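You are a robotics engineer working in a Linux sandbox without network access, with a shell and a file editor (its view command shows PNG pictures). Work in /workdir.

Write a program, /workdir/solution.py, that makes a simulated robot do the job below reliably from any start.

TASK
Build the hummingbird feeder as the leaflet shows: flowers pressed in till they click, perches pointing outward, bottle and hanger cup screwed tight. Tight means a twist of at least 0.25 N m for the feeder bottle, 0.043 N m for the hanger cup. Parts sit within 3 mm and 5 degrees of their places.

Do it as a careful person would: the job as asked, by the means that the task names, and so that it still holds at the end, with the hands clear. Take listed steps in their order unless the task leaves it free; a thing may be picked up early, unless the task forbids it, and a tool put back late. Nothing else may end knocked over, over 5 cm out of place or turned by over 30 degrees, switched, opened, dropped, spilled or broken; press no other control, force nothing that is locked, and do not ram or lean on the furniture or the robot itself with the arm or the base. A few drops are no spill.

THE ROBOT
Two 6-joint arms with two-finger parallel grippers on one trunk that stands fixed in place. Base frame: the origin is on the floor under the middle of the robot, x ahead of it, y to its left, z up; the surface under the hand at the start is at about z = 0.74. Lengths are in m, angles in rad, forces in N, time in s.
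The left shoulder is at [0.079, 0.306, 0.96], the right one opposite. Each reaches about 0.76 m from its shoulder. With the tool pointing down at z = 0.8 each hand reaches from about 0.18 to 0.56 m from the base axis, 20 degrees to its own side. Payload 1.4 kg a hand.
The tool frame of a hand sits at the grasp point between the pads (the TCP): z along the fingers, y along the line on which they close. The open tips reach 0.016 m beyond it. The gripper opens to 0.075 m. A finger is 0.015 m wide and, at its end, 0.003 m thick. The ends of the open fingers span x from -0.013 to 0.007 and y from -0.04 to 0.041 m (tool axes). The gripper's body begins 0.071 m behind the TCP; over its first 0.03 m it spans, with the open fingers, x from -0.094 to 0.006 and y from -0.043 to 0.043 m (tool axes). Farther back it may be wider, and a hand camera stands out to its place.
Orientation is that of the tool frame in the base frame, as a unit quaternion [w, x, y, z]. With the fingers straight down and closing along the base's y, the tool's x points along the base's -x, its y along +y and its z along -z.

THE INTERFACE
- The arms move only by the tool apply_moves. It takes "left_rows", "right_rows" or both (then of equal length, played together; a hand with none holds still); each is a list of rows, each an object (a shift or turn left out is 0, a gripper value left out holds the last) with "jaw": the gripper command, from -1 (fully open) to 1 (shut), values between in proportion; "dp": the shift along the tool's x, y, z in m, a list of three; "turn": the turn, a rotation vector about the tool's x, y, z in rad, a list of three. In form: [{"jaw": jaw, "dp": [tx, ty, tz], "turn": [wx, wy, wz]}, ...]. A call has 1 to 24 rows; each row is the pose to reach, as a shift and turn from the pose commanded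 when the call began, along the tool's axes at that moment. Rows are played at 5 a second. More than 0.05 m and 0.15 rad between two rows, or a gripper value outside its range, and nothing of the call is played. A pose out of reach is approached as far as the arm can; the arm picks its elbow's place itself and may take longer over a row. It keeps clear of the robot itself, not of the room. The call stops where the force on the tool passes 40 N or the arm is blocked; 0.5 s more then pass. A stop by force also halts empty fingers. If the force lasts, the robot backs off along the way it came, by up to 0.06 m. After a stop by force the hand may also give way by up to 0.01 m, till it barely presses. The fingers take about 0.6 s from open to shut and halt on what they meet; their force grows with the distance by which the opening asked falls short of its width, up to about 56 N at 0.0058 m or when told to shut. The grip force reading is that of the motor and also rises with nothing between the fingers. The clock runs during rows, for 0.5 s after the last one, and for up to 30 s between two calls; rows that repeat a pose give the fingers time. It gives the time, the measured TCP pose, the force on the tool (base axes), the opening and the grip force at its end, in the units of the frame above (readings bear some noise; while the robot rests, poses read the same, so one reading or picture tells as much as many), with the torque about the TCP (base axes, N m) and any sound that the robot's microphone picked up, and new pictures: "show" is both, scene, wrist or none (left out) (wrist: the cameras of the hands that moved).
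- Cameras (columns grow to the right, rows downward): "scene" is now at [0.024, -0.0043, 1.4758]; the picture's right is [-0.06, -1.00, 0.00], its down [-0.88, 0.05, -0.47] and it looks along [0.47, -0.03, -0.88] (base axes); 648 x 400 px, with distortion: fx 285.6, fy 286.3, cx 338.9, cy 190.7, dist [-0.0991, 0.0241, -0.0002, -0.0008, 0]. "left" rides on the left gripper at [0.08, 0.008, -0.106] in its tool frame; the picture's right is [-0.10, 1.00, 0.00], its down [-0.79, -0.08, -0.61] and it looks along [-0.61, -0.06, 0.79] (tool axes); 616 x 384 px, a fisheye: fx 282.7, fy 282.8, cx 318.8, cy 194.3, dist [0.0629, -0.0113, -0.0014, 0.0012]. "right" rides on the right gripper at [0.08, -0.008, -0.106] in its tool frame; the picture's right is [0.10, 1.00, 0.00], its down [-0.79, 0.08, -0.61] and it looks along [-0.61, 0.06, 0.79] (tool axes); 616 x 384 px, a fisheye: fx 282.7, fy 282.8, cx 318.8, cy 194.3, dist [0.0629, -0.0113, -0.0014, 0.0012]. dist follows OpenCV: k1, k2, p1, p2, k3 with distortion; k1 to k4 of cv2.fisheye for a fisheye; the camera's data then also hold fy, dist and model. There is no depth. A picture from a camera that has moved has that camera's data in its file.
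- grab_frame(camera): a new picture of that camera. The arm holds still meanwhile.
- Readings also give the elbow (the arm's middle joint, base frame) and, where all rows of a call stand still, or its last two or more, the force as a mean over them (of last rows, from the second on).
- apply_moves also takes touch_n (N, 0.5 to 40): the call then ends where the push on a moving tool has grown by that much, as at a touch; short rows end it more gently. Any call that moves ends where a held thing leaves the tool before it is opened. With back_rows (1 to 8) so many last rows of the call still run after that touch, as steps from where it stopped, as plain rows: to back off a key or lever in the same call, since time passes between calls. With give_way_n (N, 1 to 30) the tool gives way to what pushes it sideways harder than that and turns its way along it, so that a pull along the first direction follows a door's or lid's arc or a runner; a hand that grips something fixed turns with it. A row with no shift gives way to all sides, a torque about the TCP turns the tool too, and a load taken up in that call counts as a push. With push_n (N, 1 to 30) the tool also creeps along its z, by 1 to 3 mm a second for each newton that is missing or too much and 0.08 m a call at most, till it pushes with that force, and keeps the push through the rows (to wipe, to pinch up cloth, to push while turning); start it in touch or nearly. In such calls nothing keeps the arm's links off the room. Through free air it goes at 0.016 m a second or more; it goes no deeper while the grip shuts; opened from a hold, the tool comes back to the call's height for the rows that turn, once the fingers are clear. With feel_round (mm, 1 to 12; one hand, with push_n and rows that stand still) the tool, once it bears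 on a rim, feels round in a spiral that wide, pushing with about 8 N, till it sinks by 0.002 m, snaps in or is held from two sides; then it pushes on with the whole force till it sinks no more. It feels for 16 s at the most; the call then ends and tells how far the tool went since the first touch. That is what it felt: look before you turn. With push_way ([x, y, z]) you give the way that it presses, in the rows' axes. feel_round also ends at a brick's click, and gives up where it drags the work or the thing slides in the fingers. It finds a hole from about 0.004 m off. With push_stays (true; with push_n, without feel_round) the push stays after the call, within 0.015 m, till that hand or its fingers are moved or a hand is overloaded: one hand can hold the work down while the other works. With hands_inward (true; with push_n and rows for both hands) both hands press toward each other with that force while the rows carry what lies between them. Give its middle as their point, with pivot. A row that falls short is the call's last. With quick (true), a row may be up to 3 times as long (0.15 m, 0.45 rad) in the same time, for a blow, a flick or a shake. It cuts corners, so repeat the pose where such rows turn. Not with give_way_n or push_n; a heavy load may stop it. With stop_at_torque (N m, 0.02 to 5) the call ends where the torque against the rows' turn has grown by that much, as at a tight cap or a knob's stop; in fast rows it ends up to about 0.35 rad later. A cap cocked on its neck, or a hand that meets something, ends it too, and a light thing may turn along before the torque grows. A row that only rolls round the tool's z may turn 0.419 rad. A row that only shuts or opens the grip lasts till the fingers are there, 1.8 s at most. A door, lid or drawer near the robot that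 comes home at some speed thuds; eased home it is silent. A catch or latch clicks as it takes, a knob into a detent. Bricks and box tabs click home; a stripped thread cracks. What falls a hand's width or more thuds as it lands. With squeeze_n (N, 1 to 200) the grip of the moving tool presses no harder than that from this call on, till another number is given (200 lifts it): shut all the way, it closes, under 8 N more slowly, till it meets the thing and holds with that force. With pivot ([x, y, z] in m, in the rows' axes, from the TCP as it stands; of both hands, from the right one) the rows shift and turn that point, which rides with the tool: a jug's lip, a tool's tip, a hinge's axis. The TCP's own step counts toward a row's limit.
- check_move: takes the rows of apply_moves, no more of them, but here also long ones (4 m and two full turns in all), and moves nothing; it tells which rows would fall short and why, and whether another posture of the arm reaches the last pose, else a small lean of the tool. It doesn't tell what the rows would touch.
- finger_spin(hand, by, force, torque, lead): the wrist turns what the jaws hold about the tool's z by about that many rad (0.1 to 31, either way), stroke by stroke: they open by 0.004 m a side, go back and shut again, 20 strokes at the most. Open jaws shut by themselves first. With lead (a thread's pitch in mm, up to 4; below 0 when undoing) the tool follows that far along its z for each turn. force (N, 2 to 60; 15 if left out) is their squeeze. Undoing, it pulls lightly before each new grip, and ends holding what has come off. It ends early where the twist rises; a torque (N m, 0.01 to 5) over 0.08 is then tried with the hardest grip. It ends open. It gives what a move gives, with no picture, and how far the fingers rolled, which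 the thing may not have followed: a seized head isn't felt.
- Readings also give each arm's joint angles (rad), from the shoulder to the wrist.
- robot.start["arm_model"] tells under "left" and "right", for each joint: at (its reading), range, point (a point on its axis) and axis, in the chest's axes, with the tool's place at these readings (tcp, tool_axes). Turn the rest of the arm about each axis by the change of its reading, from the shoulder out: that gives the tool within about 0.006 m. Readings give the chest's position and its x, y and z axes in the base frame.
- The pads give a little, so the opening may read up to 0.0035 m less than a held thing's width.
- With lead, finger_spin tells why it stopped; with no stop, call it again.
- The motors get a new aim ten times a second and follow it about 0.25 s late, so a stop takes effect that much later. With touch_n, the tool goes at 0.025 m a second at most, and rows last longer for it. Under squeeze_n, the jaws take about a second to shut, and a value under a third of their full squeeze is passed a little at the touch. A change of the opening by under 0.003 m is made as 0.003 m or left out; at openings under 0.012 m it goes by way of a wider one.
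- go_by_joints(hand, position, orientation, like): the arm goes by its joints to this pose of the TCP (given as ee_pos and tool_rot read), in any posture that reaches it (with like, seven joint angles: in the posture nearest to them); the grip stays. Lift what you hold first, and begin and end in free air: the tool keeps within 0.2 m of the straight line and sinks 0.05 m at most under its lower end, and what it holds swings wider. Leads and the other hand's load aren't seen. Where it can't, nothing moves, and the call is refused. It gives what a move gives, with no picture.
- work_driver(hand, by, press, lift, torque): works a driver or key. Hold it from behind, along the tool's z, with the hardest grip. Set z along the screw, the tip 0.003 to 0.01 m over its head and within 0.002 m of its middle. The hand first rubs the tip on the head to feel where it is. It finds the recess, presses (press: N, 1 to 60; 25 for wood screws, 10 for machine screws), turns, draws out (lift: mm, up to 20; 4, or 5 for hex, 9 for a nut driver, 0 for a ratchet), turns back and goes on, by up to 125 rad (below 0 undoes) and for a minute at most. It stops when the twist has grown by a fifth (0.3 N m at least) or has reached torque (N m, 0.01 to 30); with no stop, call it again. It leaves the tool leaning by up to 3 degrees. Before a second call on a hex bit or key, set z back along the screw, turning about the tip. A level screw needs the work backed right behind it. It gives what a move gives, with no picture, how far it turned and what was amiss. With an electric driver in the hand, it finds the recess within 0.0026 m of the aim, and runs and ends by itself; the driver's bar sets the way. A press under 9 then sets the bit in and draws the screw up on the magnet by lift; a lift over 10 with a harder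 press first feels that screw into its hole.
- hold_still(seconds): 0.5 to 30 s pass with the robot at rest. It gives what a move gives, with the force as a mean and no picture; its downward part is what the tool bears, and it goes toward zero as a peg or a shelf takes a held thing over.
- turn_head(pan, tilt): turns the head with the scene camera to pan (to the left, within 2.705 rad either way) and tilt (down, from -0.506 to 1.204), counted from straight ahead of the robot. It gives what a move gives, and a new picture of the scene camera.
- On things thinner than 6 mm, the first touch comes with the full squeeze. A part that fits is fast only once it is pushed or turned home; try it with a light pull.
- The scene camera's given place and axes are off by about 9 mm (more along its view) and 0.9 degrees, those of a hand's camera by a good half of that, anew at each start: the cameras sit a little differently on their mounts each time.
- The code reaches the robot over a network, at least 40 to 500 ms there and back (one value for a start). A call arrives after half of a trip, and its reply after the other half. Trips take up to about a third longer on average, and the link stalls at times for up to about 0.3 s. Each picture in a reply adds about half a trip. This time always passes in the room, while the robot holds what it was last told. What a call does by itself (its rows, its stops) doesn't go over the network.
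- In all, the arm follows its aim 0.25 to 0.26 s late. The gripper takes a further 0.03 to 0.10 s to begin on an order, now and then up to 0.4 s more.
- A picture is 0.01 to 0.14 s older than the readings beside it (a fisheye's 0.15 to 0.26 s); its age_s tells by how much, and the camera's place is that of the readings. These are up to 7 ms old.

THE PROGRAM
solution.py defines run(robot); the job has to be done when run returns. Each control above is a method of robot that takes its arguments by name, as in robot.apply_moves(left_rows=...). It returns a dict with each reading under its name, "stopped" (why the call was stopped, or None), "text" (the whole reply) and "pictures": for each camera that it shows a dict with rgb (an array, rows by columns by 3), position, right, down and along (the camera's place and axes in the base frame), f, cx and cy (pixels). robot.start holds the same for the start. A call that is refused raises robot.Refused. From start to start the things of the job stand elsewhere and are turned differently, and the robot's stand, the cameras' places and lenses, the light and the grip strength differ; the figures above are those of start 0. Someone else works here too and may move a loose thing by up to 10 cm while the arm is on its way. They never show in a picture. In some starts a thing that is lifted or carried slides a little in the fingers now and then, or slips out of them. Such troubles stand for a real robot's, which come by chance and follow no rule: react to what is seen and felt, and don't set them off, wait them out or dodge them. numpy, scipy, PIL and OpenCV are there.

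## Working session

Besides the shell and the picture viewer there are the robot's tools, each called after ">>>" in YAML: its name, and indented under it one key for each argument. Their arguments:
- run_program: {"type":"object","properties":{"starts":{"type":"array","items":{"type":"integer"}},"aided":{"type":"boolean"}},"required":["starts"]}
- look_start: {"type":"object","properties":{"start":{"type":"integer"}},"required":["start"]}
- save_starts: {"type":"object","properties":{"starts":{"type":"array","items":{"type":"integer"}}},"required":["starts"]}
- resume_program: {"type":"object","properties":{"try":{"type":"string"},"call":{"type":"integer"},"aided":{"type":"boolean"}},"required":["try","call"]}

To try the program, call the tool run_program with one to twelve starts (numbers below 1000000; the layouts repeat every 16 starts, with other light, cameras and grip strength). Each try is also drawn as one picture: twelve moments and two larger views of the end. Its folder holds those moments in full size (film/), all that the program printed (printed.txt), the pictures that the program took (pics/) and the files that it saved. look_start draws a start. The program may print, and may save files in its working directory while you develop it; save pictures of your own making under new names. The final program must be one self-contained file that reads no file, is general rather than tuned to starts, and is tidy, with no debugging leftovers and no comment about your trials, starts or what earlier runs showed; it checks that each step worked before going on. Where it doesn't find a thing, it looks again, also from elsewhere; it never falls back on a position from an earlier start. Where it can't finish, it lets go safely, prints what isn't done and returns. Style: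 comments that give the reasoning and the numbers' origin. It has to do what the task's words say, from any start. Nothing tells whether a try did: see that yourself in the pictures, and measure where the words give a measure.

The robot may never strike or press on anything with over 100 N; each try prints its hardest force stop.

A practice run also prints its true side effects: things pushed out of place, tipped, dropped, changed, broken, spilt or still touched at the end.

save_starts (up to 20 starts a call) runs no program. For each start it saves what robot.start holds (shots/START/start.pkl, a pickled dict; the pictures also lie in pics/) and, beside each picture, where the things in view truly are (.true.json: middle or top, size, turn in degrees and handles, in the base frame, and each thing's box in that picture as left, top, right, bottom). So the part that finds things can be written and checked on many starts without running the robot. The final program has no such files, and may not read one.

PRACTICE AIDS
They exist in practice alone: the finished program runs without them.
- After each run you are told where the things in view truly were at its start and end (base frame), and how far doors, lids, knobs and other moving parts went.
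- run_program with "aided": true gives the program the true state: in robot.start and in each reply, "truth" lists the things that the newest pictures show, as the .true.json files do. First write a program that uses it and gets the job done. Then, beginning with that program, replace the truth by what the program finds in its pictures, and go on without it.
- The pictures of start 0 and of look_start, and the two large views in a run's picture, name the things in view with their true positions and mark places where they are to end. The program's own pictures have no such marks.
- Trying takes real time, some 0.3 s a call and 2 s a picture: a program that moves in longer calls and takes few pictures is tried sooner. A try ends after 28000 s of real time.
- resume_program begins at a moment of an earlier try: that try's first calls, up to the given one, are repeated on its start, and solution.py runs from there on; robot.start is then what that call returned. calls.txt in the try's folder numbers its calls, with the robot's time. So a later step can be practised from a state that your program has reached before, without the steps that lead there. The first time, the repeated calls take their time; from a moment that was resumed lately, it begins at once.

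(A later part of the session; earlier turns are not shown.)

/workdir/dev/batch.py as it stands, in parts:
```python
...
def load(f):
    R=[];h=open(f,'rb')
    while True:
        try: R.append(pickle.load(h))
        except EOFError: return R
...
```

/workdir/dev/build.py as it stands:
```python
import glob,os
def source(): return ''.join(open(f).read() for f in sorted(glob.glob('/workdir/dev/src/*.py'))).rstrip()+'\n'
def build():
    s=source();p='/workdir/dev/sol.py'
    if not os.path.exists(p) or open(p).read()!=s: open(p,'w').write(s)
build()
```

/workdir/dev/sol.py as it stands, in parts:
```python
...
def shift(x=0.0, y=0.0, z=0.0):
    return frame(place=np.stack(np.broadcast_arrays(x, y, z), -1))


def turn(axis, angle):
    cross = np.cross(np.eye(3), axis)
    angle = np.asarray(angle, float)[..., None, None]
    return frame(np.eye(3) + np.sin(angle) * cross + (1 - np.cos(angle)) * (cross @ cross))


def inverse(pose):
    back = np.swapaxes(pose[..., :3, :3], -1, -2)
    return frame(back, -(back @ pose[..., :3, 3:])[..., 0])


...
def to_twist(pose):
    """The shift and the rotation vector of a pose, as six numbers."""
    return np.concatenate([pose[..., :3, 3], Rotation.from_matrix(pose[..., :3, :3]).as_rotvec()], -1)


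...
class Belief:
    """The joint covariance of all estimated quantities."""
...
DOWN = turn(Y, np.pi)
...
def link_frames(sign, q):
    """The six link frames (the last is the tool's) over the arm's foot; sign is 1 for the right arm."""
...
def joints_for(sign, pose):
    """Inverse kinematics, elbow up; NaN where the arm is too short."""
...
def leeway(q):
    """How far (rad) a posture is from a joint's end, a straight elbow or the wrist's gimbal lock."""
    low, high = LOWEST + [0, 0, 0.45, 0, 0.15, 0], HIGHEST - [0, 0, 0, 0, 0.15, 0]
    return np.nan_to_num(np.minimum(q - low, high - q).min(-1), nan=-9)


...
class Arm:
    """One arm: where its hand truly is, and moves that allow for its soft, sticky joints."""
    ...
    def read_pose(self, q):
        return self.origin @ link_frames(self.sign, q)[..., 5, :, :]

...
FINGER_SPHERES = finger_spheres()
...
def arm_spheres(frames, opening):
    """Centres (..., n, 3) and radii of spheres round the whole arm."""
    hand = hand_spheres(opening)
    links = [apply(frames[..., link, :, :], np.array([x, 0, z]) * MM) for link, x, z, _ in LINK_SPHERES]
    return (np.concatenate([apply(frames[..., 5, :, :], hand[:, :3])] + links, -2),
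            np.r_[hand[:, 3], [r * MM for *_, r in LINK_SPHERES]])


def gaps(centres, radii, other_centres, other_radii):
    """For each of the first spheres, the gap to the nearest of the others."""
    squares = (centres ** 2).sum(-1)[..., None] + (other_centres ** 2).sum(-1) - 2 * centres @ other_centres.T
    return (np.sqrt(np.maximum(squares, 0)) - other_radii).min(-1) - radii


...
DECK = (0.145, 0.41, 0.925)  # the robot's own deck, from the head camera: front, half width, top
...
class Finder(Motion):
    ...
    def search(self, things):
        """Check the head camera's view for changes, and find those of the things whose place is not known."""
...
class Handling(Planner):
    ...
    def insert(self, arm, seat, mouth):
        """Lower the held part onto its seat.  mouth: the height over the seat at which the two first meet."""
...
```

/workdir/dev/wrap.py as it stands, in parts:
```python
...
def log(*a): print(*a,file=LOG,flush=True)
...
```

>>> resume_program:
  try: "014_start11"
  call: 252

```text
start 11: the program ran to its end; ended at 1437 s after 488 calls; force stops 0; side effects: none; picture: runs/015_start11/film.png
truly, at the start (base frame, m): feeder basin middle [0.425, 0.039, 0.76], turned -79.0 degrees; feeder cover middle [0.338, 0.229, 0.749], turned 70.0 degrees; feeder perch middle [0.464, -0.422, 0.747], turned -174.0 degrees; feeder perch middle [0.42, -0.168, 0.765], turned 72.0 degrees; feeder perch middle [0.231, -0.102, 0.747], turned 139.0 degrees; feeder flower middle [0.365, 0.338, 0.752], turned 27.0 degrees; feeder flower middle [0.307, 0.109, 0.752], turned 20.0 degrees; feeder flower middle [0.276, 0.053, 0.752], turned 66.0 degrees; feeder bottle middle [0.252, -0.2, 0.768], turned -107.0 degrees;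 hanger cup middle [0.296, -0.292, 0.763], turned -121.0 degrees; bottle rack middle [0.33, -0.16, 0.755], turned -90.0 degrees; perch board middle [0.454, -0.233, 0.755], turned -89.0 degrees; water filter leaflet middle [0.631, -0.19, 0.873], turned 90.0 degrees; flower board middle [0.46, 0.29, 0.752], turned -90.0 degrees; feeder leaflet middle [0.638, 0.257, 0.873], turned -90.0 degrees
truly, at the end (base frame, m): feeder basin middle [0.423, 0.04, 0.76], turned -79.0 degrees; feeder cover middle [0.431, 0.041, 0.775], turned 41.0 degrees; feeder perch middle [0.38, 0.115, 0.754], turned -32.0 degrees; feeder perch middle [0.351, 0.025, 0.761], turned -169.0 degrees; feeder perch middle [0.231, -0.102, 0.747], turned 139.0 degrees; feeder flower middle [0.444, 0.079, 0.772], turned 162.0 degrees; feeder flower middle [0.392, 0.034, 0.772], turned 42.0 degrees; feeder flower middle [0.457, 0.012, 0.772], turned 101.0 degrees; feeder bottle middle [0.252, -0.2, 0.768], turned -107.0 degrees; hanger cup middle [0.296, -0.292, 0.763], turned -121.0 degrees; new diaphragm middle [0.36, -0.63, 0.749], turned -90.0 degrees; flower board middle [0.46, 0.29, 0.752], turned -90.0 degrees; perch board middle [0.454, -0.233, 0.755], turned -89.0 degrees; bottle rack middle [0.33, -0.16, 0.755], turned -90.0 degrees; valve leaflet middle [0.629, -0.63, 0.873], turned -90.0 degrees; valve bonnet middle [0.41, -0.85, 0.832], turned -90.0 degrees
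```

```bash
cd /workdir/runs/015_start11; grep -v -E "settle . ok|obs . .* ok" log.txt | cut -c1-190 | head -130
```

```text
[252] >take right flower4 (260.7 51.8 -2.4 | yaw 156.3 tilt 2.1) k24 w23 at [-0.   0.  30.3] z [ 0.  0. -1.] open 39 tilt 2
[259] apply_moves: right hand out of reach, approached as far as the arm can: row 3 (row 3: the arm would meet the robot's body; short by 0.007 m and 0.017 rad)
[264] settle r NO 5 [-0.8 0.5 8.5 mm -0.7 0.5 0.0 deg] -> [-0.1 0.6 3.0 mm -0.2 0.8 0.7 deg]
[266] apply_moves: right hand out of reach, approached as far as the arm can: row 3 (row 3: the arm would meet the robot's body; short by 0.009 m and 0.0 rad)
[271] settle r NO 5 [-0.2 -0.5 18.2 mm -0.2 0.8 0.6 deg] -> [1.0 -3.6 15.1 mm 2.4 2.8 2.4 deg]
[273] FAILED the right fingers have not closed on the flower
[277] >take right flower4 (260.6 51.2 -1.7 | yaw 155.8 tilt 1.6) k121 w23 at [ 0.  -0.  30.3] z [-0.  0. -1.] open 39 tilt 2
[287] settle r NO 5 [-0.2 0.9 20.9 mm 0.5 0.9 0.5 deg] -> [-2.0 -1.4 16.1 mm 3.1 -0.9 2.5 deg]
[294] settle r NO 5 [0.1 1.4 18.0 mm 0.7 0.4 0.7 deg] -> [0.0 -0.8 17.1 mm 3.3 -0.6 2.5 deg]
[296] FAILED the right fingers have not closed on the flower
[299] >take right flower4 (260.5 50.8 -1.4 | yaw 156.1 tilt 1.8) k25 w23 at [-0.   0.  30.3] z [ 0.  0. -1.] open 39 tilt 2
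[309] settle r NO 5 [0.7 -0.7 20.6 mm 0.5 -0.8 0.7 deg] -> [-0.2 2.8 16.3 mm -3.2 -2.0 1.3 deg]
[316] settle r NO 5 [-0.6 2.7 13.4 mm -0.6 -1.2 0.8 deg] -> [1.0 -5.6 19.6 mm -2.0 -1.8 1.6 deg]
[318] FAILED the right fingers have not closed on the flower
[321] >take right flower4 (260.3 51.0 -1.5 | yaw 155.9 tilt 2.1) k73 w23 at [-0.  -0.  30.3] z [ 0.  0. -1.] open 39 tilt 2
[331] settle r NO 5 [0.8 0.9 22.0 mm 0.9 0.2 0.5 deg] -> [0.4 0.4 17.5 mm 0.4 -2.5 1.0 deg]
[338] settle r NO 5 [-2.4 1.4 11.3 mm 0.7 -0.9 0.6 deg] -> [-0.0 -0.4 15.4 mm 0.5 -3.0 1.5 deg]
[340] FAILED the right fingers have not closed on the flower
[343] >take left flower4 (260.1 50.9 -1.5 | yaw 155.9 tilt 2.4) k118 w23 at [ 1.333 -2.309 29.949] z [-0.129  0.224 -0.966] open 39 tilt 15
[357] <take width 23.9 grip off [-0.8 -0.6 -0.8 mm -2.0 0.8 0.4 deg]
[357] CHECKPOINT held flower 1 t=740 cpu=17
[357] <fetch None
[357] >insert left seat [40.   0.  19.5] basin (416.7 38.0 1.0 | yaw -48.7 tilt 0.1)
[361] <watch 1/1 in basin (38.7 0.7 36.0 | yaw -119.4 tilt 0.3) sd [0.2 0.3 0.3 mm 0.4 0.3 0.5 deg]
[366] settle l NO 5 [-0.0 1.5 -0.8 mm -0.3 -0.2 -0.6 deg] -> [0.6 -0.4 -0.5 mm -0.7 -0.3 -0.0 deg]
[367] <watch 1/1 in basin (40.8 0.1 35.3 | yaw -119.9 tilt 0.9) sd [0.1 0.3 0.3 mm 0.3 0.3 0.4 deg]
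[371] settle l NO 4 [0.5 -0.6 -2.1 mm -0.8 -0.4 -0.1 deg] -> [-1.1 1.6 -0.6 mm -0.3 -0.1 0.1 deg]
[383] <watch 1/1 in basin (41.6 -0.1 19.6 | yaw -120.2 tilt 0.6) sd [0.1 0.3 0.2 mm 0.3 0.3 0.3 deg]
[384] <press [-0. -0. -8.] z 47.7 F [-1.6, 1.3, 6.9] w 23.9
[385] apply_moves: heard: snap
[385] <press [ -0.  -0. -13.] z 45.8 F [0.5, 0.0, 13.0] w 23.9
[389] <watch 1/1 in basin (39.5 -0.1 19.4 | yaw -120.3 tilt 2.6) sd [0.4 0.7 0.5 mm 0.8 0.8 0.7 deg]
[389] CHECKPOINT mounted flower 1 t=788 cpu=19
[389] <mount None
[389] >take right perch7 (470.9 -421.5 1.4 | yaw -174.1 tilt 35.7) k65 w13 at [ 4.666  0.    40.949] z [-0.259  0.    -0.966] open 29 tilt 51
[398] settle r NO 5 [15.7 -1.9 -0.3 mm 1.3 0.0 -0.3 deg] -> [2.7 -4.5 1.3 mm 4.2 -8.5 -3.4 deg]
[405] settle r NO 5 [11.6 -4.1 0.8 mm 1.5 -0.4 -1.0 deg] -> [3.2 -4.2 0.6 mm 3.8 -7.5 -3.4 deg]
[409] <take width 13.3 grip off [10.3 -0.3 0.3 mm -0.5 -3.4 -1.9 deg]
[409] >hand_over right k88 w10 at [-9.8  0.   8. ] z [1. 0. 0.] at (334.7 109.7 109.4 | yaw -85.6 tilt 117.1)
[430] <hand_over width 9.1 grip off [0.4 -0.2 -0.2 mm 0.2 0.1 0.0 deg]
[430] >hand_over left k65 w13 at [ 4.666  0.    40.949] z [-0.259  0.    -0.966] at (342.2 100.4 92.2 | yaw -116.5 tilt 141.6)
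[444] settle r NO 5 [20.7 3.7 4.5 mm 0.8 1.0 -0.4 deg] -> [5.1 0.0 5.5 mm 4.3 -7.5 -2.6 deg]
[451] settle r NO 5 [17.3 2.0 8.0 mm 1.0 -0.1 -1.1 deg] -> [7.7 -0.5 4.8 mm 4.3 -7.5 -2.7 deg]
[453] FAILED the right fingers have not closed on the perch
[454] >lay_down left perch7
[463] >take right perch9 (399.6 -185.0 9.4 | yaw 71.7 tilt 1.6) k58 w13 at [-3.15  0.   39.92] z [ 0.5    0.    -0.866] open 29 tilt 28
[473] settle r NO 5 [11.3 3.3 10.7 mm 1.2 0.8 -0.2 deg] -> [6.7 -1.0 9.9 mm 8.9 -2.3 -0.3 deg]
[480] settle r NO 5 [11.0 3.6 11.4 mm 1.3 1.0 -0.2 deg] -> [6.6 -0.5 9.5 mm 9.1 -2.6 0.1 deg]
[482] FAILED the right fingers have not closed on the perch
[485] >take left perch7 (339.0 134.6 20.5 | yaw -135.5 tilt 59.6) k58 w13 at [-3.15  0.   39.92] z [ 0.5    0.    -0.866] open 29 tilt 30
[497] FAILED the left fingers have not closed on the perch
[503] >take left perch9 (399.6 -185.0 9.2 | yaw 71.6 tilt 1.6) k68 w13 at [ 9.283  0.    38.283] z [-0.707  0.    -0.707] open 29 tilt 47
[517] settle l NO 5 [2.0 -0.6 1.8 mm 0.1 0.1 -0.2 deg] -> [1.8 -1.8 1.1 mm 0.2 0.2 -0.4 deg]
[521] <take width 13.1 grip off [0.5 -0.3 0.2 mm -0.2 -0.3 0.0 deg]
[521] CHECKPOINT held perch 3 t=1046 cpu=29
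[521] <fetch None
[521] >insert left seat [-32.5   -56.292   3.4  ] basin (416.7 37.9 1.2 | yaw -48.8 tilt 0.1)
[526] <watch 1/1 in basin (-35.2 -56.1 24.5 | yaw -119.9 tilt 0.5) sd [0.4 0.1 0.2 mm 0.2 0.2 0.2 deg]
[531] settle l NO 5 [-1.2 2.5 0.7 mm 0.4 0.3 -0.1 deg] -> [-0.1 -0.5 -0.1 mm -0.3 -0.0 0.1 deg]
[532] <watch 1/1 in basin (-31.8 -56.0 25.3 | yaw -120.0 tilt 0.2) sd [0.4 0.1 0.2 mm 0.1 0.2 0.2 deg]
[551] <watch 1/1 in basin (-31.9 -55.7 4.2 | yaw -119.9 tilt 0.5) sd [0.4 0.1 0.1 mm 0.1 0.1 0.1 deg]
[552] <press [-0. -0. -8.] z 42.0 F [-0.2, -0.6, 7.9] w 12.9
[553] apply_moves: left hand out of reach, approached as far as the arm can: row 4 (row 4: the arm would meet the robot's body; short by 0.005 m and 0.017 rad)
[553] <press [ -0.  -0. -14.] z 40.6 F [-1.1, 0.5, 12.2] w 12.9
[557] <watch 1/1 in basin (-31.5 -56.1 2.5 | yaw -120.7 tilt 0.9) sd [0.8 0.3 0.3 mm 0.3 0.3 0.4 deg]
[557] CHECKPOINT mounted perch 3 t=1103 cpu=33
[557] <mount None
[557] >take left perch7 (331.8 126.8 20.8 | yaw -135.4 tilt 53.5) k58 w13 at [-3.15  0.   39.92] z [ 0.5    0.    -0.866] open 29 tilt 24
[568] settle l NO 5 [-2.5 -1.9 0.8 mm 0.7 -0.7 0.8 deg] -> [-1.3 -2.1 1.5 mm 0.5 -0.1 0.7 deg]
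[575] settle l NO 5 [-1.8 -1.8 1.0 mm 0.8 -0.3 0.6 deg] -> [-1.7 -2.3 0.5 mm 1.0 -0.3 0.4 deg]
[577] FAILED the left fingers have not closed on the perch
[583] >take left perch7 (331.8 127.2 19.9 | yaw -136.7 tilt 52.7) k60 w13 at [-0.666  0.    40.949] z [ 0.259  0.    -0.966] open 29 tilt 38
[587] FAILED the perch is not where it was
[593] >take left perch7 (331.5 128.2 3.2 | yaw -135.3 tilt 36.9) k65 w13 at [ 4.666  0.    40.949] z [-0.259  0.    -0.966] open 29 tilt 52
[603] settle l NO 5 [2.5 2.5 0.0 mm -0.4 0.4 0.8 deg] -> [1.3 3.1 0.4 mm -0.5 0.0 1.3 deg]
[614] <take width 13.3 grip off [1.7 -0.1 -0.4 mm 0.5 1.7 0.4 deg]
[614] CHECKPOINT held perch 2 t=1216 cpu=37
[614] <fetch None
[614] >insert left seat [-32.5    56.292   3.4  ] basin (416.7 37.9 1.4 | yaw -48.8 tilt 0.2)
[620] <watch 1/1 in basin (-29.5 57.3 31.6 | yaw 120.4 tilt 1.1) sd [0.3 0.1 0.3 mm 0.2 0.3 0.2 deg]
[625] settle l NO 5 [0.6 3.2 -6.3 mm 1.1 0.1 -0.4 deg] -> [0.8 1.1 -1.5 mm 1.2 -0.2 -0.0 deg]
[626] <watch 1/1 in basin (-31.2 56.0 25.8 | yaw 120.0 tilt 1.2) sd [0.3 0.1 0.3 mm 0.2 0.2 0.1 deg]
[630] settle l NO 4 [0.9 1.0 -2.6 mm 1.2 0.1 -0.0 deg] -> [0.9 2.0 -2.0 mm 1.3 -0.0 -0.1 deg]
[634] settle l NO 4 [0.9 2.1 -5.2 mm 1.3 -0.0 -0.1 deg] -> [0.4 2.2 -2.1 mm 1.5 -0.1 -0.2 deg]
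[638] settle l NO 4 [0.4 2.2 -5.2 mm 1.5 -0.1 -0.2 deg] -> [0.5 4.1 -3.1 mm 1.8 -0.1 -0.1 deg]
[639] <watch 1/1 in basin (-28.1 57.4 20.7 | yaw 120.2 tilt 2.0) sd [0.3 0.1 0.2 mm 0.2 0.2 0.1 deg]
[645] <watch 2/2 in basin (-25.8 59.2 34.4 | yaw 120.0 tilt 1.6) sd [0.1 0.1 0.2 mm 0.2 0.2 0.1 deg]
[650] settle l NO 5 [0.8 7.5 -9.0 mm 1.6 0.1 -0.0 deg] -> [0.4 5.3 -0.1 mm 1.8 -0.1 -0.1 deg]
[652] <watch 2/2 in basin (-27.9 58.0 24.7 | yaw 120.0 tilt 1.8) sd [0.1 0.1 0.1 mm 0.1 0.2 0.1 deg]
[656] settle l NO 4 [0.8 4.9 -1.3 mm 1.8 0.0 -0.0 deg] -> [0.5 1.8 -0.4 mm 1.2 -0.0 -0.1 deg]
[660] settle l NO 4 [0.5 1.9 -3.5 mm 1.2 -0.0 -0.1 deg] -> [0.5 2.1 -1.5 mm 1.4 -0.0 -0.1 deg]
[664] settle l NO 4 [0.5 2.2 -4.7 mm 1.4 -0.0 -0.1 deg] -> [0.8 3.7 -2.7 mm 1.8 -0.1 -0.3 deg]
[668] settle l NO 4 [0.8 3.8 -5.8 mm 1.8 -0.1 -0.3 deg] -> [0.8 3.7 -5.7 mm 2.0 -0.2 -0.2 deg]
[670] <watch 2/2 in basin (-27.7 58.6 20.4 | yaw 122.4 tilt 1.5) sd [0.6 1.2 1.0 mm 1.4 0.9 1.0 deg]
[674] <watch 2/2 in basin (-30.2 54.2 33.2 | yaw 118.3 tilt 2.6) sd [0.2 0.2 0.2 mm 0.3 0.3 0.2 deg]
[679] settle l NO 5 [2.8 1.4 -8.0 mm 2.5 0.7 1.7 deg] -> [1.6 3.3 -2.5 mm 2.3 -0.2 0.0 deg]
[681] <watch 2/2 in basin (-28.7 57.0 28.1 | yaw 120.0 tilt 2.4) sd [0.1 0.1 0.2 mm 0.2 0.2 0.2 deg]
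[685] settle l NO 4 [1.3 3.9 -4.7 mm 2.4 -0.1 0.0 deg] -> [0.6 1.4 -1.7 mm 1.7 -0.0 -0.3 deg]
[689] settle l NO 4 [0.6 1.5 -4.8 mm 1.7 -0.0 -0.3 deg] -> [1.1 4.9 -3.7 mm 2.2 -0.3 -0.0 deg]
[691] <watch 2/2 in basin (-27.4 57.0 24.2 | yaw 119.9 tilt 2.2) sd [0.1 0.1 0.1 mm 0.2 0.2 0.1 deg]
[695] <watch 2/2 in basin (-22.6 59.8 33.5 | yaw 122.0 tilt 3.3) sd [0.6 1.3 0.9 mm 1.2 0.8 1.1 deg]
[700] settle l NO 5 [2.7 10.0 -8.4 mm -1.4 -3.1 -2.0 deg] -> [-0.0 2.4 -0.6 mm 0.1 -0.0 -0.1 deg]
[702] <watch 2/2 in basin (-31.6 55.2 26.2 | yaw 118.1 tilt 4.4) sd [0.2 0.2 0.2 mm 0.3 0.3 0.2 deg]
[706] settle l NO 4 [1.3 0.5 -3.1 mm 3.4 2.9 1.9 deg] -> [0.4 2.2 -1.8 mm 2.8 0.3 -0.3 deg]
[710] settle l NO 4 [0.4 2.3 -4.9 mm 2.8 0.3 -0.3 deg] -> [1.1 4.4 -3.6 mm 2.8 -0.1 -0.3 deg]
[712] <watch 2/2 in basin (-29.0 56.8 24.1 | yaw 120.3 tilt 2.9) sd [0.2 0.3 0.3 mm 0.2 0.3 0.2 deg]
[713] FAILED the perch does not go into its seat
[714] >lay_down left perch7
[726] >take left perch7 (330.4 106.2 7.1 | yaw -80.9 tilt 54.1) k65 w13 at [ 4.666  0.    40.949] z [-0.259  0.    -0.966] open 29 tilt 41
[730] obs L perch7 NO sup 0.00 0.01 0.27 0.25 n 124 rel [0.0 0.0 0.0 mm 0.0 0.0 0.0 deg] own 0.0 0.2s
[730] FAILED the left camera does not find the perch
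[733] >take left perch7 (330.4 106.2 7.1 | yaw -80.9 tilt 54.1) k64 w13 at [ 4.666  0.    40.949] z [-0.259  0.    -0.966] open 29 tilt 41
[737] obs L perch7 NO sup 0.02 0.03 0.02 0.16 n 98 rel [0.0 0.0 0.0 mm 0.0 0.0 0.0 deg] own 0.0 0.2s
[737] FAILED the left camera does not find the perch
   basin (416.6 38.2 0.2 | yaw -48.8 tilt 0.1) mid [0.422 0.032 0.76 ]
   cover (417.0 37.7 26.0 | yaw 71.2 tilt 0.1) mid [0.417 0.038 0.775]
   bottle (213.5 -271.6 30.8 | yaw -10.4 tilt 89.4) mid [ 0.235 -0.201  0.772]
   cup (294.0 -268.3 24.3 | yaw -53.6 tilt 89.8) mid [ 0.279 -0.293  0.764]
   flower4 (442.5 8.4 19.9 | yaw -168.5 tilt 1.1) mid [0.443 0.008 0.772]
   perch5 (230.8 -120.3 2.3 | yaw 140.6 tilt 36.2) mid [ 0.214 -0.106  0.747]
   flower6 (378.0 30.6 19.3 | yaw 132.0 tilt 1.4) mid [0.378 0.03  0.771]
   perch7 (330.4 106.2 7.1 | yaw -80.9 tilt 54.1) mid [0.339 0.108 0.768]
   flower8 (429.7 75.6 19.5 | yaw -48.8 tilt 1.2) mid [0.43  0.076 0.771]
   perch9 (353.0 24.9 2.9 | yaw -167.8 tilt 1.8) mid [0.338 0.022 0.76 ]
   bottleB (316.0 -165.2 -0.5 | yaw -90.7 tilt 0.1) mid [ 0.316 -0.165  0.754]
   flowerB (447.8 289.8 -1.6 | yaw 89.8 tilt 0.1) mid [0.448 0.29  0.75 ]
   perchB (440.1 -235.4 -1.4 | yaw -89.0 tilt 0.1) mid [ 0.44  -0.235  0.753]
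```

```bash
cd /workdir
cat > /workdir/solution.py <<'EOF'
import sys; sys.path.insert(0,'/workdir/dev')
from wrap import *
import wrap,re
def run(robot):
    belief=Belief();out=[]
    arm=Arm(robot,belief,'right');here=arm.read_pose(arm.q)
    rng=np.random.default_rng(1);n=0
    while n<330:
        R=turn(Z,rng.uniform(-np.pi,np.pi))@turn(Y,rng.uniform(0,1.3)*(rng.random()<.7))@turn(Z,rng.uniform(-np.pi,np.pi))@DOWN
        y=rng.uniform(-.5,.15);z=rng.choice([rng.uniform(.75,.8),rng.uniform(.75,.95)])
        poses=shift(np.arange(.42,.10,-.02),y,z)@R
        q=joints_for(1,inverse(arm.origin)@poses);ok=leeway(q)>.05
        if ok.sum()<8: continue
        poses=poses[ok];q=q[ok]
        lead=arm.read_pose(np.linspace(arm.q,q[0],5)[1:-1])
        tws=to_twist(inverse(here)@np.concatenate([lead,poses]))
        try: r=robot.check_move(right_rows=[{'dp':t[:3].tolist(),'turn':t[3:].tolist()} for t in tws])
        except robot.Refused as e: log('REF',e);n+=1;continue
        out.append(dict(poses=poses,q=q,text=r['text']));n+=1
        if n<6: log({k:v for k,v in r.items() if k!='pictures'})
    pickle.dump(out,open('probe.pkl','wb'))
EOF
```

```text
(no output)
```

>>> run_program:
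  starts: [11]

```text
start 11: the program ran to its end; ended at 105 s after 330 calls; force stops 0; side effects: none; picture: runs/016_start11/film.png
truly, at the start (base frame, m): feeder basin middle [0.425, 0.039, 0.76], turned -79.0 degrees; feeder cover middle [0.338, 0.229, 0.749], turned 70.0 degrees; feeder perch middle [0.464, -0.422, 0.747], turned -174.0 degrees; feeder perch middle [0.42, -0.168, 0.765], turned 72.0 degrees; feeder perch middle [0.231, -0.102, 0.747], turned 139.0 degrees; feeder flower middle [0.365, 0.338, 0.752], turned 27.0 degrees; feeder flower middle [0.307, 0.109, 0.752], turned 20.0 degrees; feeder flower middle [0.276, 0.053, 0.752], turned 66.0 degrees; feeder bottle middle [0.252, -0.2, 0.768], turned -107.0 degrees; hanger cup middle [0.296, -0.292, 0.763], turned -121.0 degrees; bottle rack middle [0.33, -0.16, 0.755], turned -90.0 degrees; perch board middle [0.454, -0.233, 0.755], turned -89.0 degrees; water filter leaflet middle [0.631, -0.19, 0.873], turned 90.0 degrees; flower board middle [0.46, 0.29, 0.752], turned -90.0 degrees; feeder leaflet middle [0.638, 0.257, 0.873], turned -90.0 degrees
truly, at the end (base frame, m): feeder basin middle [0.425, 0.039, 0.76], turned -79.0 degrees; feeder cover middle [0.338, 0.229, 0.749], turned 70.0 degrees; feeder perch middle [0.464, -0.422, 0.747], turned -174.0 degrees; feeder perch middle [0.42, -0.168, 0.765], turned 72.0 degrees; feeder perch middle [0.231, -0.102, 0.747], turned 139.0 degrees; feeder flower middle [0.365, 0.338, 0.752], turned 27.0 degrees; feeder flower middle [0.307, 0.109, 0.752], turned 20.0 degrees; feeder flower middle [0.276, 0.053, 0.752], turned 66.0 degrees; feeder bottle middle [0.252, -0.2, 0.768], turned -107.0 degrees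; hanger cup middle [0.296, -0.292, 0.763], turned -121.0 degrees; bottle rack middle [0.33, -0.16, 0.755], turned -90.0 degrees; perch board middle [0.454, -0.233, 0.755], turned -89.0 degrees; water filter leaflet middle [0.631, -0.19, 0.873], turned 90.0 degrees; flower board middle [0.46, 0.29, 0.752], turned -90.0 degrees; feeder leaflet middle [0.638, 0.257, 0.873], turned -90.0 degrees
```

```bash
cd /workdir/runs/016*; cut -c1-900 log.txt | head -8; python - <<'EOF'
import pickle,re,collections
D=pickle.load(open('probe.pkl','rb'));print(len(D))
print(collections.Counter(w for d in D for w in re.findall(r'row \d+: ([^;]*);',d['text'])))
EOF
```

```text
{'stopped': None, 'text': "right hand would fall short: row 15, 16, 17, 18, 19 (row 15: the arm would meet the robot's body; short by 0.004 m and 0.0 rad; no clear posture reaches the last pose from here)", 'right hand would fall short': "row 15, 16, 17, 18, 19 (row 15: the arm would meet the robot's body; short by 0.004 m and 0.0 rad; no clear posture reaches the last pose from here)"}
{'stopped': None, 'text': "right hand would fall short: row 13, 14, 15, 16, 17, 18, 19 (row 13: the arm would meet the robot's body; short by 0.017 m and 0.0 rad; no clear posture reaches the last pose from here)", 'right hand would fall short': "row 13, 14, 15, 16, 17, 18, 19 (row 13: the arm would meet the robot's body; short by 0.017 m and 0.0 rad; no clear posture reaches the last pose from here)"}
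{'stopped': None, 'text': 'right hand would fall short: row 6, 7, 8, 9, 10, 11, 12, 13, 14, 15, 16, 17, 18, 19 (row 6: the arm would meet the other arm; short by 0.01 m and 0.0 rad; no clear posture reaches the last pose from here)', 'right hand would fall short': 'row 6, 7, 8, 9, 10, 11, 12, 13, 14, 15, 16, 17, 18, 19 (row 6: the arm would meet the other arm; short by 0.01 m and 0.0 rad; no clear posture reaches the last pose from here)'}
{'stopped': None, 'text': 'right hand would fall short: row 5, 6, 7, 8, 9, 10, 11, 12, 13, 14, 15, 16, 17, 18, 19 (row 5: the arm would meet the other arm; short by 0.012 m and 0.0 rad; another posture of the arm reaches the last pose)', 'right hand would fall short': 'row 5, 6, 7, 8, 9, 10, 11, 12, 13, 14, 15, 16, 17, 18, 19 (row 5: the arm would meet the other arm; short by 0.012 m and 0.0 rad; another posture of the arm reaches the last pose)'}
{'stopped': None, 'text': 'right hand would fall short: row 4, 5, 6, 7, 8, 9, 10, 11, 12, 13, 14, 15, 16, 17, 18 (row 4: the arm would meet the other arm; short by 0.098 m and 0.0 rad; no clear posture reaches the last pose from here)', 'right hand would fall short': 'row 4, 5, 6, 7, 8, 9, 10, 11, 12, 13, 14, 15, 16, 17, 18 (row 4: the arm would meet the other arm; short by 0.098 m and 0.0 rad; no clear posture reaches the last pose from here)'}
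330
Counter({"the arm would meet the robot's body": 185, 'the arm would meet the other arm': 124})
```

```bash
cd /workdir/runs/016*; cat > /workdir/dev/body.py <<'EOF'
import sys;sys.path.insert(0,'/workdir/dev')
import build,pickle,re
from sol import *
np.set_printoptions(precision=3,suppress=True,linewidth=200)
D=pickle.load(open('/workdir/runs/016_start11/probe.pkl','rb'))
st=pickle.load(open('/workdir/shots/11/start.pkl','rb'));ql=np.delete(np.array(st['left_joint angles']),2)
O={1:shift(.06,-.3,.92),-1:shift(.06,.3,.92)}
B=[];A=[]
for d in D:
    m=re.search(r'\(row (\d+): ([^;]*); short by ([\d.]+) m and ([\d.]+)',d['text'])
    if not m: continue
    k=int(m[1])-4
    if k<1 or float(m[3])>.0205 or float(m[4])>.003: continue
    P=shift(float(m[3]))@d['poses'][k];q=joints_for(1,inverse(O[1])@P)
    (B if 'body' in m[2] else A).append(q)
B=np.array(B);A=np.array(A)
FL=O[-1]@link_frames(-1,ql)
if __name__=='__main__':
    print(len(B),len(A))
    F=O[1]@link_frames(1,B);c,r=arm_spheres(F,.075);x,y,z=np.moveaxis(c,-1,0)
    g=np.linalg.norm(np.maximum([x-DECK[0],abs(y)-DECK[1],z-DECK[2]],0),axis=0)-r
    nf=2*len(FINGER_SPHERES)
    for i in np.argsort(g.min(1))[::3]:
        k=g[i].argmin();print('%.0f'%(g[i,k]*1e3),k-nf,c[i,k],'tcp',F[i,5,:3,3],'x',F[i,5,:3,0],'z',F[i,5,:3,2])
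    F=O[1]@link_frames(1,A);c,r=arm_spheres(F,.075);c2,r2=arm_spheres(FL,.075)
    print(np.sort([gaps(ci,r,c2,r2).min()*1e3 for ci in c]).round())
EOF
OMP_NUM_THREADS=1 python /workdir/dev/body.py
```

```text
161 30
-36 27 [ 0.148 -0.169  0.93 ] tcp [ 0.336 -0.123  0.81 ] x [ 0.47  -0.779  0.415] z [ 0.816  0.203 -0.541]
-27 19 [ 0.105 -0.182  0.886] tcp [ 0.189 -0.209  0.768] x [-0.954  0.3    0.   ] z [-0. -0. -1.]
-27 19 [ 0.134 -0.305  0.891] tcp [ 0.144 -0.348  0.751] x [-0.769 -0.157  0.619] z [-0.488 -0.481 -0.728]
-27 19 [ 0.111 -0.362  0.89 ] tcp [ 0.166 -0.452  0.788] x [-0.484  0.86  -0.163] z [ 0.108 -0.126 -0.986]
-27 19 [ 0.143 -0.173  0.751] tcp [ 0.288 -0.195  0.752] x [-0.64  -0.243 -0.729] z [ 0.755 -0.374 -0.539]
-27 19 [ 0.132 -0.137  0.9  ] tcp [ 0.16  -0.166  0.758] x [-0.901  0.099  0.423] z [-0.434 -0.168 -0.885]
-24 19 [ 0.091 -0.374  0.928] tcp [ 0.178 -0.385  0.81 ] x [-0.993  0.12  -0.   ] z [ 0. -0. -1.]
-19 19 [ 0.13  -0.131  0.933] tcp [ 0.18  -0.091  0.8  ] x [-0.95  -0.184  0.252] z [-0.287  0.2   -0.937]
-15 19 [ 0.157 -0.403  0.891] tcp [ 0.216 -0.337  0.773] x [-0.67  -0.743 -0.   ] z [ 0.  0. -1.]
-11 -81 [ 0.132 -0.25   0.922] tcp [ 0.206 -0.308  0.869] x [ 0.312 -0.95  -0.   ] z [-0.  0. -1.]
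-10 19 [ 0.147 -0.148  0.942] tcp [ 0.208 -0.211  0.824] x [-0.689  0.725 -0.   ] z [ 0. -0. -1.]
-7 -6 [ 0.148 -0.306  0.904] tcp [ 0.212 -0.237  0.851] x [ 0.16   0.987 -0.   ] z [ 0. -0. -1.]
-7 -13 [ 0.143 -0.333  0.919] tcp [ 0.175 -0.298  0.888] x [-0.594  0.804 -0.   ] z [ 0. -0. -1.]
-5 -94 [ 0.144 -0.343  0.921] tcp [ 0.154 -0.388  0.898] x [-0.887 -0.462 -0.   ] z [ 0. -0. -1.]
-3 19 [ 0.169 -0.145  0.89 ] tcp [ 0.219 -0.217  0.772] x [-0.568  0.823 -0.   ] z [ 0. -0. -1.]
-2 -132 [ 0.145 -0.199  0.923] tcp [ 0.166 -0.233  0.927] x [-0.794 -0.607  0.   ] z [-0. -0. -1.]
1 19 [ 0.076 -0.438  0.9  ] tcp [ 0.158 -0.469  0.782] x [-0.936  0.351  0.   ] z [-0.  0. -1.]
4 12 [ 0.176 -0.155  0.952] tcp [ 0.248 -0.238  0.897] x [-0.04  -0.88   0.474] z [ 0.643 -0.386 -0.662]
5 19 [ 0.176 -0.415  0.856] tcp [ 0.274 -0.346  0.769] x [-0.81  -0.504 -0.298] z [ 0.224  0.204 -0.953]
5 19 [ 0.177 -0.398  0.819] tcp [ 0.312 -0.411  0.761] x [-0.841 -0.417 -0.345] z [ 0.514 -0.418 -0.749]
7 19 [ 0.053 -0.442  0.934] tcp [ 0.187 -0.416  0.88 ] x [-0.777  0.63   0.001] z [ 0.561  0.692 -0.456]
7 19 [ 0.168 -0.263  0.95 ] tcp [ 0.196 -0.175  0.836] x [-0.802  0.033  0.596] z [-0.358  0.773 -0.524]
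8 19 [ 0.18  -0.335  0.864] tcp [ 0.289 -0.397  0.787] x [-0.703  0.621 -0.348] z [ 0.399 -0.061 -0.915]
9 19 [ 0.148 -0.158  0.961] tcp [ 0.204 -0.226  0.843] x [-0.639  0.769 -0.   ] z [ 0. -0. -1.]
10 19 [ 0.182 -0.35   0.835] tcp [ 0.32  -0.385  0.798] x [-0.701  0.379 -0.604] z [ 0.648 -0.016 -0.762]
11 19 [ 0.183 -0.352  0.805] tcp [ 0.245 -0.483  0.778] x [-0.859  0.343 -0.38 ] z [-0.113 -0.851 -0.513]
12 19 [ 0.095 -0.449  0.914] tcp [ 0.17  -0.471  0.789] x [-0.994  0.014  0.109] z [-0.11  -0.177 -0.978]
12 -81 [ 0.168 -0.204  0.865] tcp [ 0.247 -0.254  0.812] x [ 0.411 -0.912 -0.   ] z [ 0.  0. -1.]
12 19 [ 0.115 -0.336  0.964] tcp [ 0.198 -0.308  0.846] x [-0.947 -0.322 -0.   ] z [ 0.  0. -1.]
13 -75 [ 0.16  -0.332  0.772] tcp [ 0.191 -0.35   0.751] x [ 0.404  0.869 -0.287] z [-0.773  0.155 -0.616]
14 19 [ 0.186 -0.01   0.864] tcp [0.28  0.01  0.752] x [-0.696  0.644  0.319] z [ 0.276  0.649 -0.709]
15 19 [ 0.187 -0.326  0.865] tcp [ 0.271 -0.419  0.788] x [-0.305  0.909 -0.285] z [ 0.487 -0.109 -0.867]
15 19 [ 0.172 -0.396  0.957] tcp [ 0.148 -0.462  0.828] x [-0.477  0.802  0.359] z [-0.556  0.04  -0.83 ]
17 -81 [ 0.173 -0.259  0.863] tcp [ 0.252 -0.3    0.802] x [ 0.787 -0.601  0.14 ] z [-0.226 -0.492 -0.841]
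19 -147 [ 0.166 -0.171  0.805] tcp [ 0.2   -0.181  0.784] x [-0.338 -0.926  0.167] z [-0.758  0.162 -0.632]
19 -76 [ 0.175 -0.235  0.844] tcp [ 0.213 -0.224  0.781] x [-0.056 -0.966 -0.251] z [-0.225  0.257 -0.94 ]
20 19 [ 0.192 -0.06   0.864] tcp [ 0.226 -0.148  0.751] x [-0.359  0.932 -0.05 ] z [ 0.024 -0.044 -0.999]
20 -81 [ 0.176 -0.293  0.824] tcp [ 0.216 -0.386  0.787] x [ 0.035 -0.952  0.305] z [-0.238 -0.304 -0.922]
21 -147 [ 0.166 -0.418  0.85 ] tcp [ 0.195 -0.445  0.839] x [-0.812 -0.538 -0.225] z [-0.196  0.615 -0.764]
21 14 [ 0.201 -0.424  0.932] tcp [ 0.225 -0.489  0.765] x [ 0.57   0.687 -0.45 ] z [-0.006 -0.544 -0.839]
22 -147 [ 0.168 -0.259  0.764] tcp [ 0.208 -0.272  0.764] x [-0.438 -0.891 -0.121] z [-0.261  0.255 -0.931]
22 -76 [ 0.177 -0.242  0.837] tcp [ 0.229 -0.247  0.784] x [-0.035 -0.999 -0.   ] z [ 0.  0. -1.]
22 -76 [ 0.178 -0.195  0.831] tcp [ 0.229 -0.201  0.778] x [-0.06  -0.998 -0.   ] z [ 0.  0. -1.]
23 -81 [ 0.178 -0.224  0.813] tcp [ 0.246 -0.289  0.76 ] x [ 0.223 -0.975 -0.   ] z [ 0.  0. -1.]
23 -76 [ 0.178 -0.384  0.842] tcp [ 0.21  -0.365  0.778] x [-0.411 -0.78  -0.472] z [-0.238  0.592 -0.77 ]
23 -6 [ 0.179 -0.373  0.841] tcp [ 0.248 -0.329  0.771] x [ 0.316  0.92  -0.23 ] z [-0.083 -0.215 -0.973]
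23 -76 [ 0.179 -0.39   0.822] tcp [ 0.213 -0.429  0.769] x [-0.717 -0.697 -0.   ] z [ 0.  0. -1.]
25 27 [ 0.212 -0.101  0.855] tcp [ 0.412 -0.079  0.767] x [ 0.224 -0.904  0.363] z [ 0.918  0.07  -0.39 ]
25 -81 [ 0.181 -0.133  0.845] tcp [ 0.244 -0.114  0.76 ] x [ 0.643 -0.523 -0.559] z [-0.395  0.399 -0.828]
26 -81 [ 0.181 -0.203  0.827] tcp [ 0.269 -0.237  0.774] x [ 0.586 -0.81  -0.   ] z [-0.  0. -1.]
26 -76 [ 0.178 -0.426  0.815] tcp [ 0.224 -0.45   0.762] x [-0.412 -0.911 -0.   ] z [ 0.  0. -1.]
29 -81 [ 0.184 -0.083  0.811] tcp [ 0.277 -0.099  0.758] x [ 0.511 -0.787 -0.347] z [ 0.171  0.489 -0.856]
30 -1 [ 0.178 -0.434  0.84 ] tcp [ 0.22  -0.463  0.787] x [ 0.623  0.782 -0.   ] z [-0. -0. -1.]
31 -6 [ 0.18  -0.432  0.808] tcp [ 0.27  -0.382  0.774] x [0.717 0.563 0.41 ] z [-0.049  0.628 -0.777]
[-28. -15. -14.  -8.  -2.  -2.   2.   2.   3.   5.   5.   8.   9.   9.  10.  11.  12.  14.  15.  15.  16.  16.  17.  17.  18.  18.  20.  23.  26.  31.]
```

```bash
cd /workdir/tmp; cat > b2.py <<'EOF'
import sys;sys.path.insert(0,'/workdir/dev')
from body import *
F=O[1]@link_frames(1,B);c,r=arm_spheres(F,.075);x,y,z=np.moveaxis(c,-1,0)
g=np.linalg.norm(np.maximum([x-DECK[0],abs(y)-DECK[1],z-DECK[2]],0),axis=0)-r
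nf=2*len(FINGER_SPHERES)
G={'fin':g[:,:nf].min(1),'slide':g[:,nf:nf+12].min(1),'roll':g[:,nf+12:nf+16].min(1),'cam':g[:,nf+16:nf+20].min(1),'fore':g[:,nf+23:nf+28].min(1),'wr':g[:,nf+28:].min(1)}
print(list(G))
M=np.array(list(G.values())).T*1e3
m=np.delete(M,3,1).min(1)
for i in np.argsort(m)[::2]:
    k=np.delete(g[i],np.arange(nf+16,nf+20)).argmin();k+=4*(k>=nf+16)
    print(' '.join('%4.0f'%v for v in M[i]),'| at',c[i,k],'dir',F[i,5,0,:3].round(2)*-1)
EOF
OMP_NUM_THREADS=1 python b2.py
```

```text
['fin', 'slide', 'roll', 'cam', 'fore', 'wr']
  83   55  -30   80  -36  -19 | at [ 0.148 -0.169  0.93 ] dir [-0.47  0.34 -0.82]
 -11  -15   22   69  123   51 | at [ 0.075 -0.412  0.929] dir [-0.49 -0.43 -0.76]
 -11   -5   30    3  120   86 | at [ 0.133 -0.248  0.903] dir [ 0.79 -0.3  -0.54]
 -11   -3   28   74  136   79 | at [ 0.127 -0.178  0.911] dir [-0.5   0.86  0.  ]
  -9   21   49   47  162   99 | at [ 0.142 -0.173  0.922] dir [ 0.45  0.87 -0.19]
  32   19   -7   75   22    7 | at [ 0.163 -0.125  0.948] dir [-0.59  0.62 -0.52]
  -7   18   45   94  159  100 | at [ 0.146 -0.265  0.921] dir [-0.67  0.71 -0.21]
  -5   37   63   66  177  118 | at [ 0.144 -0.343  0.921] dir [ 0.89  0.46 -0.  ]
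  32   30   -2   58   21   11 | at [ 0.162 -0.429  0.949] dir [-0.42 -0.79 -0.44]
   0   80  100  107  217  155 | at [ 0.132 -0.337  0.927] dir [ 0.63 -0.78 -0.  ]
   1   63   78  116  198  129 | at [ 0.148 -0.271  0.924] dir [-0.64  0.77  0.  ]
  19    7    4   46   93   17 | at [ 0.176 -0.155  0.952] dir [ 0.04  0.76 -0.64]
   6   62   98   62  149  152 | at [ 0.152 -0.071  0.774] dir [ 0.36 -0.67  0.65]
   9   22   46   25  125   94 | at [ 0.165 -0.232  0.884] dir [ 0.27 -0.96 -0.  ]
  81   65   10    5   26   27 | at [ 0.183 -0.13   0.952] dir [ 0.48  0.54 -0.69]
  10   28   66   57  151  115 | at [ 0.166 -0.412  0.88 ] dir [ 0.92  0.34 -0.21]
  11   25   56   73  145  108 | at [ 0.155 -0.43   0.905] dir [ 0.86  0.51 -0.  ]
  12   22   47   90  111   85 | at [ 0.168 -0.204  0.865] dir [-0.41  0.91 -0.  ]
  12   52   84  119  148  134 | at [ 0.159 -0.203  0.779] dir [-0.18  0.72  0.67]
  13   44   80  128  162  135 | at [ 0.16  -0.332  0.772] dir [-0.4  -0.49  0.77]
  15   40   77   -7  121  114 | at [ 0.161 -0.345  0.768] dir [0.79 0.54 0.29]
  15   71  103   14  150  157 | at [ 0.162 -0.077  0.734] dir [ 0.76 -0.05  0.65]
  16   74  112   58  184  166 | at [ 0.163 -0.322  0.789] dir [ 0.5  -0.57  0.65]
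  17   27   57  -10  126  101 | at [ 0.173 -0.249  0.877] dir [ 0.69 -0.72 -0.  ]
  24   18   40  -24  105   77 | at [ 0.182 -0.416  0.894] dir [ 0.99 -0.12 -0.  ]
  18   46   85   61  152  137 | at [ 0.165 -0.379  0.79 ] dir [ 0.97 -0.08  0.24]
  19   43   73  -19  118  107 | at [ 0.165 -0.052  0.798] dir [0.95 0.12 0.29]
  19   34   63   72  134  110 | at [ 0.162 -0.435  0.885] dir [-0.74 -0.67 -0.12]
  19   38   59   63  110   98 | at [ 0.175 -0.235  0.844] dir [0.06 0.97 0.23]
  20   36   56   50   85   85 | at [ 0.175 -0.269  0.817] dir [ 0.12 -0.99  0.11]
  20   39   60   78  106   97 | at [ 0.176 -0.293  0.824] dir [-0.03  0.97  0.24]
  20   25   64   32  146  106 | at [ 0.176 -0.403  0.856] dir [ 0.9   0.31 -0.3 ]
  21   35   66    5   56   77 | at [ 0.176 -0.161  0.787] dir [ 0.54 -0.83  0.11]
  21   23   49  -27   78   69 | at [ 0.176 -0.259  0.821] dir [ 0.95 -0.3   0.  ]
  21   53   90    7  150  132 | at [ 0.167 -0.189  0.808] dir [ 0.8  -0.48  0.36]
  21   36   54   52   78   75 | at [ 0.177 -0.374  0.815] dir [ 0.1  -0.99  0.07]
  22   43   75   28  118  112 | at [ 0.168 -0.259  0.764] dir [0.44 0.86 0.26]
  22   42   72  109  124  115 | at [ 0.177 -0.294  0.836] dir [-0.25  0.91  0.34]
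  52   22   32  -27   77   62 | at [ 0.161 -0.449  0.872] dir [ 0.48 -0.87 -0.11]
  22   34   51   44   71   63 | at [ 0.177 -0.163  0.809] dir [ 0.13  0.99 -0.01]
  22   28   59  -27   85   79 | at [ 0.177 -0.254  0.817] dir [ 0.89 -0.46  0.05]
  22   35   50   52   85   72 | at [ 0.178 -0.195  0.831] dir [ 0.06  1.   -0.  ]
  22   77  106  130  176  161 | at [ 0.168 -0.416  0.795] dir [-0.29 -0.68  0.67]
  23   34   54   87   76   72 | at [ 0.178 -0.224  0.813] dir [-0.22  0.97 -0.  ]
  23   36   48   76   79   69 | at [ 0.178 -0.416  0.824] dir [-0.15 -0.99  0.  ]
  23   42   73   81  133  109 | at [ 0.178 -0.384  0.842] dir [0.41 0.88 0.24]
  23   35   60   20   97   88 | at [ 0.178 -0.312  0.837] dir [ 0.39  0.92 -0.  ]
  23   32   62  -24   91   83 | at [ 0.179 -0.391  0.826] dir [ 0.73 -0.69 -0.  ]
  23   36   62  100   98   90 | at [ 0.179 -0.373  0.841] dir [-0.32 -0.95  0.08]
  23   32   47   80   72   62 | at [ 0.179 -0.049  0.842] dir [-0.19  0.98 -0.08]
  23   30   60  -27   84   76 | at [ 0.179 -0.147  0.818] dir [ 0.82  0.57 -0.  ]
  23   33   63   47   88   81 | at [ 0.179 -0.39   0.822] dir [ 0.72  0.7  -0.  ]
  24   28   57   14   88   81 | at [ 0.176 -0.424  0.827] dir [ 0.97 -0.26 -0.  ]
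  24   30   60   15  103   90 | at [ 0.179 -0.36   0.846] dir [ 0.84  0.54 -0.  ]
  24   34   63  -15   91   86 | at [ 0.18  -0.3    0.826] dir [ 0.67  0.74 -0.  ]
  33   24   45  -27   81   70 | at [ 0.174 -0.443  0.86 ] dir [ 0.8 -0.6 -0. ]
 173  142   37  141   25   47 | at [ 0.212 -0.101  0.855] dir [-0.22  0.33 -0.92]
  25   38   70  122  121  108 | at [ 0.18  -0.369  0.852] dir [-0.55 -0.82  0.17]
  25   38   54   75  103   86 | at [ 0.18  -0.416  0.851] dir [ 0.23  0.97 -0.  ]
  26   37   72  131  131  101 | at [ 0.181 -0.237  0.794] dir [-0.69 -0.7   0.21]
  26   33   61  114   91   82 | at [ 0.181 -0.203  0.827] dir [-0.59  0.81  0.  ]
  26   39   58   77  104   92 | at [ 0.18  -0.42   0.848] dir [-0.33 -0.94  0.07]
  26   36   71   11  138  114 | at [ 0.182 -0.407  0.806] dir [ 0.29 -0.91 -0.3 ]
  27   54   88  142  168  141 | at [ 0.164 -0.442  0.835] dir [-0.97 -0.25  0.07]
  29   31   64   12  145  114 | at [ 0.184 -0.258  0.899] dir [ 0.95  0.32 -0.  ]
  29   43   77    7  176  129 | at [ 0.168 -0.431  0.845] dir [ 0.78 -0.29 -0.56]
  29   46   62  101   92   88 | at [ 0.174 -0.437  0.814] dir [-0.67 -0.73  0.12]
  30   42   70   69  114  103 | at [ 0.164 -0.446  0.851] dir [-0.41 -0.91 -0.  ]
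  31   39   71   12  100   95 | at [ 0.178 -0.436  0.838] dir [ 0.51 -0.85  0.15]
  31   54   84  129  141  131 | at [ 0.18  -0.432  0.808] dir [-0.72 -0.7   0.05]
  36   35   68   15   89   91 | at [ 0.19  -0.442  0.842] dir [ 0.41 -0.86  0.29]
  39   43   75   65  157   91 | at [ 0.194 -0.357  0.923] dir [ 0.92 -0.34 -0.21]
  78   78   73   14   40   67 | at [ 0.227 -0.158  0.911] dir [ 0.7  -0.66 -0.28]
  64   54   60  -27   88   80 | at [ 0.219 -0.314  0.874] dir [ 0.95  0.16 -0.27]
  63   60   80  -24  129  118 | at [ 0.225 -0.36   0.894] dir [ 1.   -0.04 -0.  ]
 123  108   81    9   68   89 | at [ 0.238 -0.351  0.984] dir [ 0.89  0.17 -0.43]
  87   79   75    8   87   88 | at [ 0.25  -0.414  0.962] dir [ 0.7  -0.59 -0.4 ]
  81   80   91    5  104  106 | at [ 0.245 -0.334  0.853] dir [ 0.81  0.54 -0.22]
 119  107   83    7  112  115 | at [ 0.156 -0.232  1.046] dir [ 0.9   0.21 -0.39]
 133  115   91    7   94  105 | at [ 0.269 -0.429  0.95 ] dir [ 0.92 -0.07 -0.38]
  98   95  120   15  150  150 | at [ 0.146 -0.388  1.04 ] dir [ 0.76 -0.53 -0.37]
```

```bash
cd /workdir; grep -A14 "CHECKPOINT survey" runs/013_start8/log.txt | cut -c1-120; python - <<'EOF'
import cv2,glob
fs=sorted(glob.glob('/workdir/runs/013_start8/pics/*scene.png'));print(fs)
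a=cv2.imread(fs[-1]);a=cv2.resize(a[60:330,130:560],None,fx=2.4,fy=2.4,interpolation=cv2.INTER_CUBIC);cv2.imwrite('/workdir/tmp/a.png',a)
EOF
```

```text
[117] CHECKPOINT survey t=290 cpu=39
   basin (364.6 -0.1 0.5 | yaw 54.3 tilt 0.1) mid [0.369 0.007 0.76 ]
   cover (265.1 171.5 0.4 | yaw 65.1 tilt 0.1) mid [0.265 0.171 0.749]
   bottle (175.5 -250.5 31.5 | yaw -179.2 tilt 90.1) mid [ 0.178 -0.177  0.771]
   cup (275.5 -204.3 30.7 | yaw -59.0 tilt 90.1) mid [ 0.251 -0.219  0.771]
   flower4 (185.0 76.4 -1.2 | yaw 162.9 tilt 0.9) mid [0.185 0.077 0.751]
   perch5 (370.6 -253.5 7.8 | yaw -15.9 tilt 10.1) mid [ 0.387 -0.258  0.762]
   flower6 (336.5 192.0 25.0 | yaw 79.3 tilt 179.2) mid [0.337 0.192 0.753]
   perch7 (228.4 -419.2 3.1 | yaw 47.5 tilt 36.0) mid [ 0.243 -0.403  0.748]
   flower8 (284.8 263.1 0.2 | yaw 1.8 tilt 1.4) mid [0.285 0.263 0.752]
   perch9 (362.7 -172.8 8.3 | yaw -13.9 tilt 11.5) mid [ 0.38  -0.177  0.762]
   bottleB (240.6 -214.3 -0.2 | yaw -100.7 tilt 0.0) mid [ 0.241 -0.214  0.755]
   flowerB (387.4 234.6 -1.8 | yaw 84.3 tilt 0.1) mid [0.387 0.235 0.75 ]
   perchB (399.2 -271.3 -0.4 | yaw -79.5 tilt 0.1) mid [ 0.399 -0.271  0.754]
0.19600000000000006 [0.416 0.416 0.416 0.496 0.496 0.496 0.5   0.5   0.496 0.496 0.496 0.496 0.496 0.496 0.496 0.492 0.4
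['/workdir/runs/013_start8/pics/000_scene.png', '/workdir/runs/013_start8/pics/005_scene.png', '/workdir/runs/013_start8/pics/047_scene.png']
```

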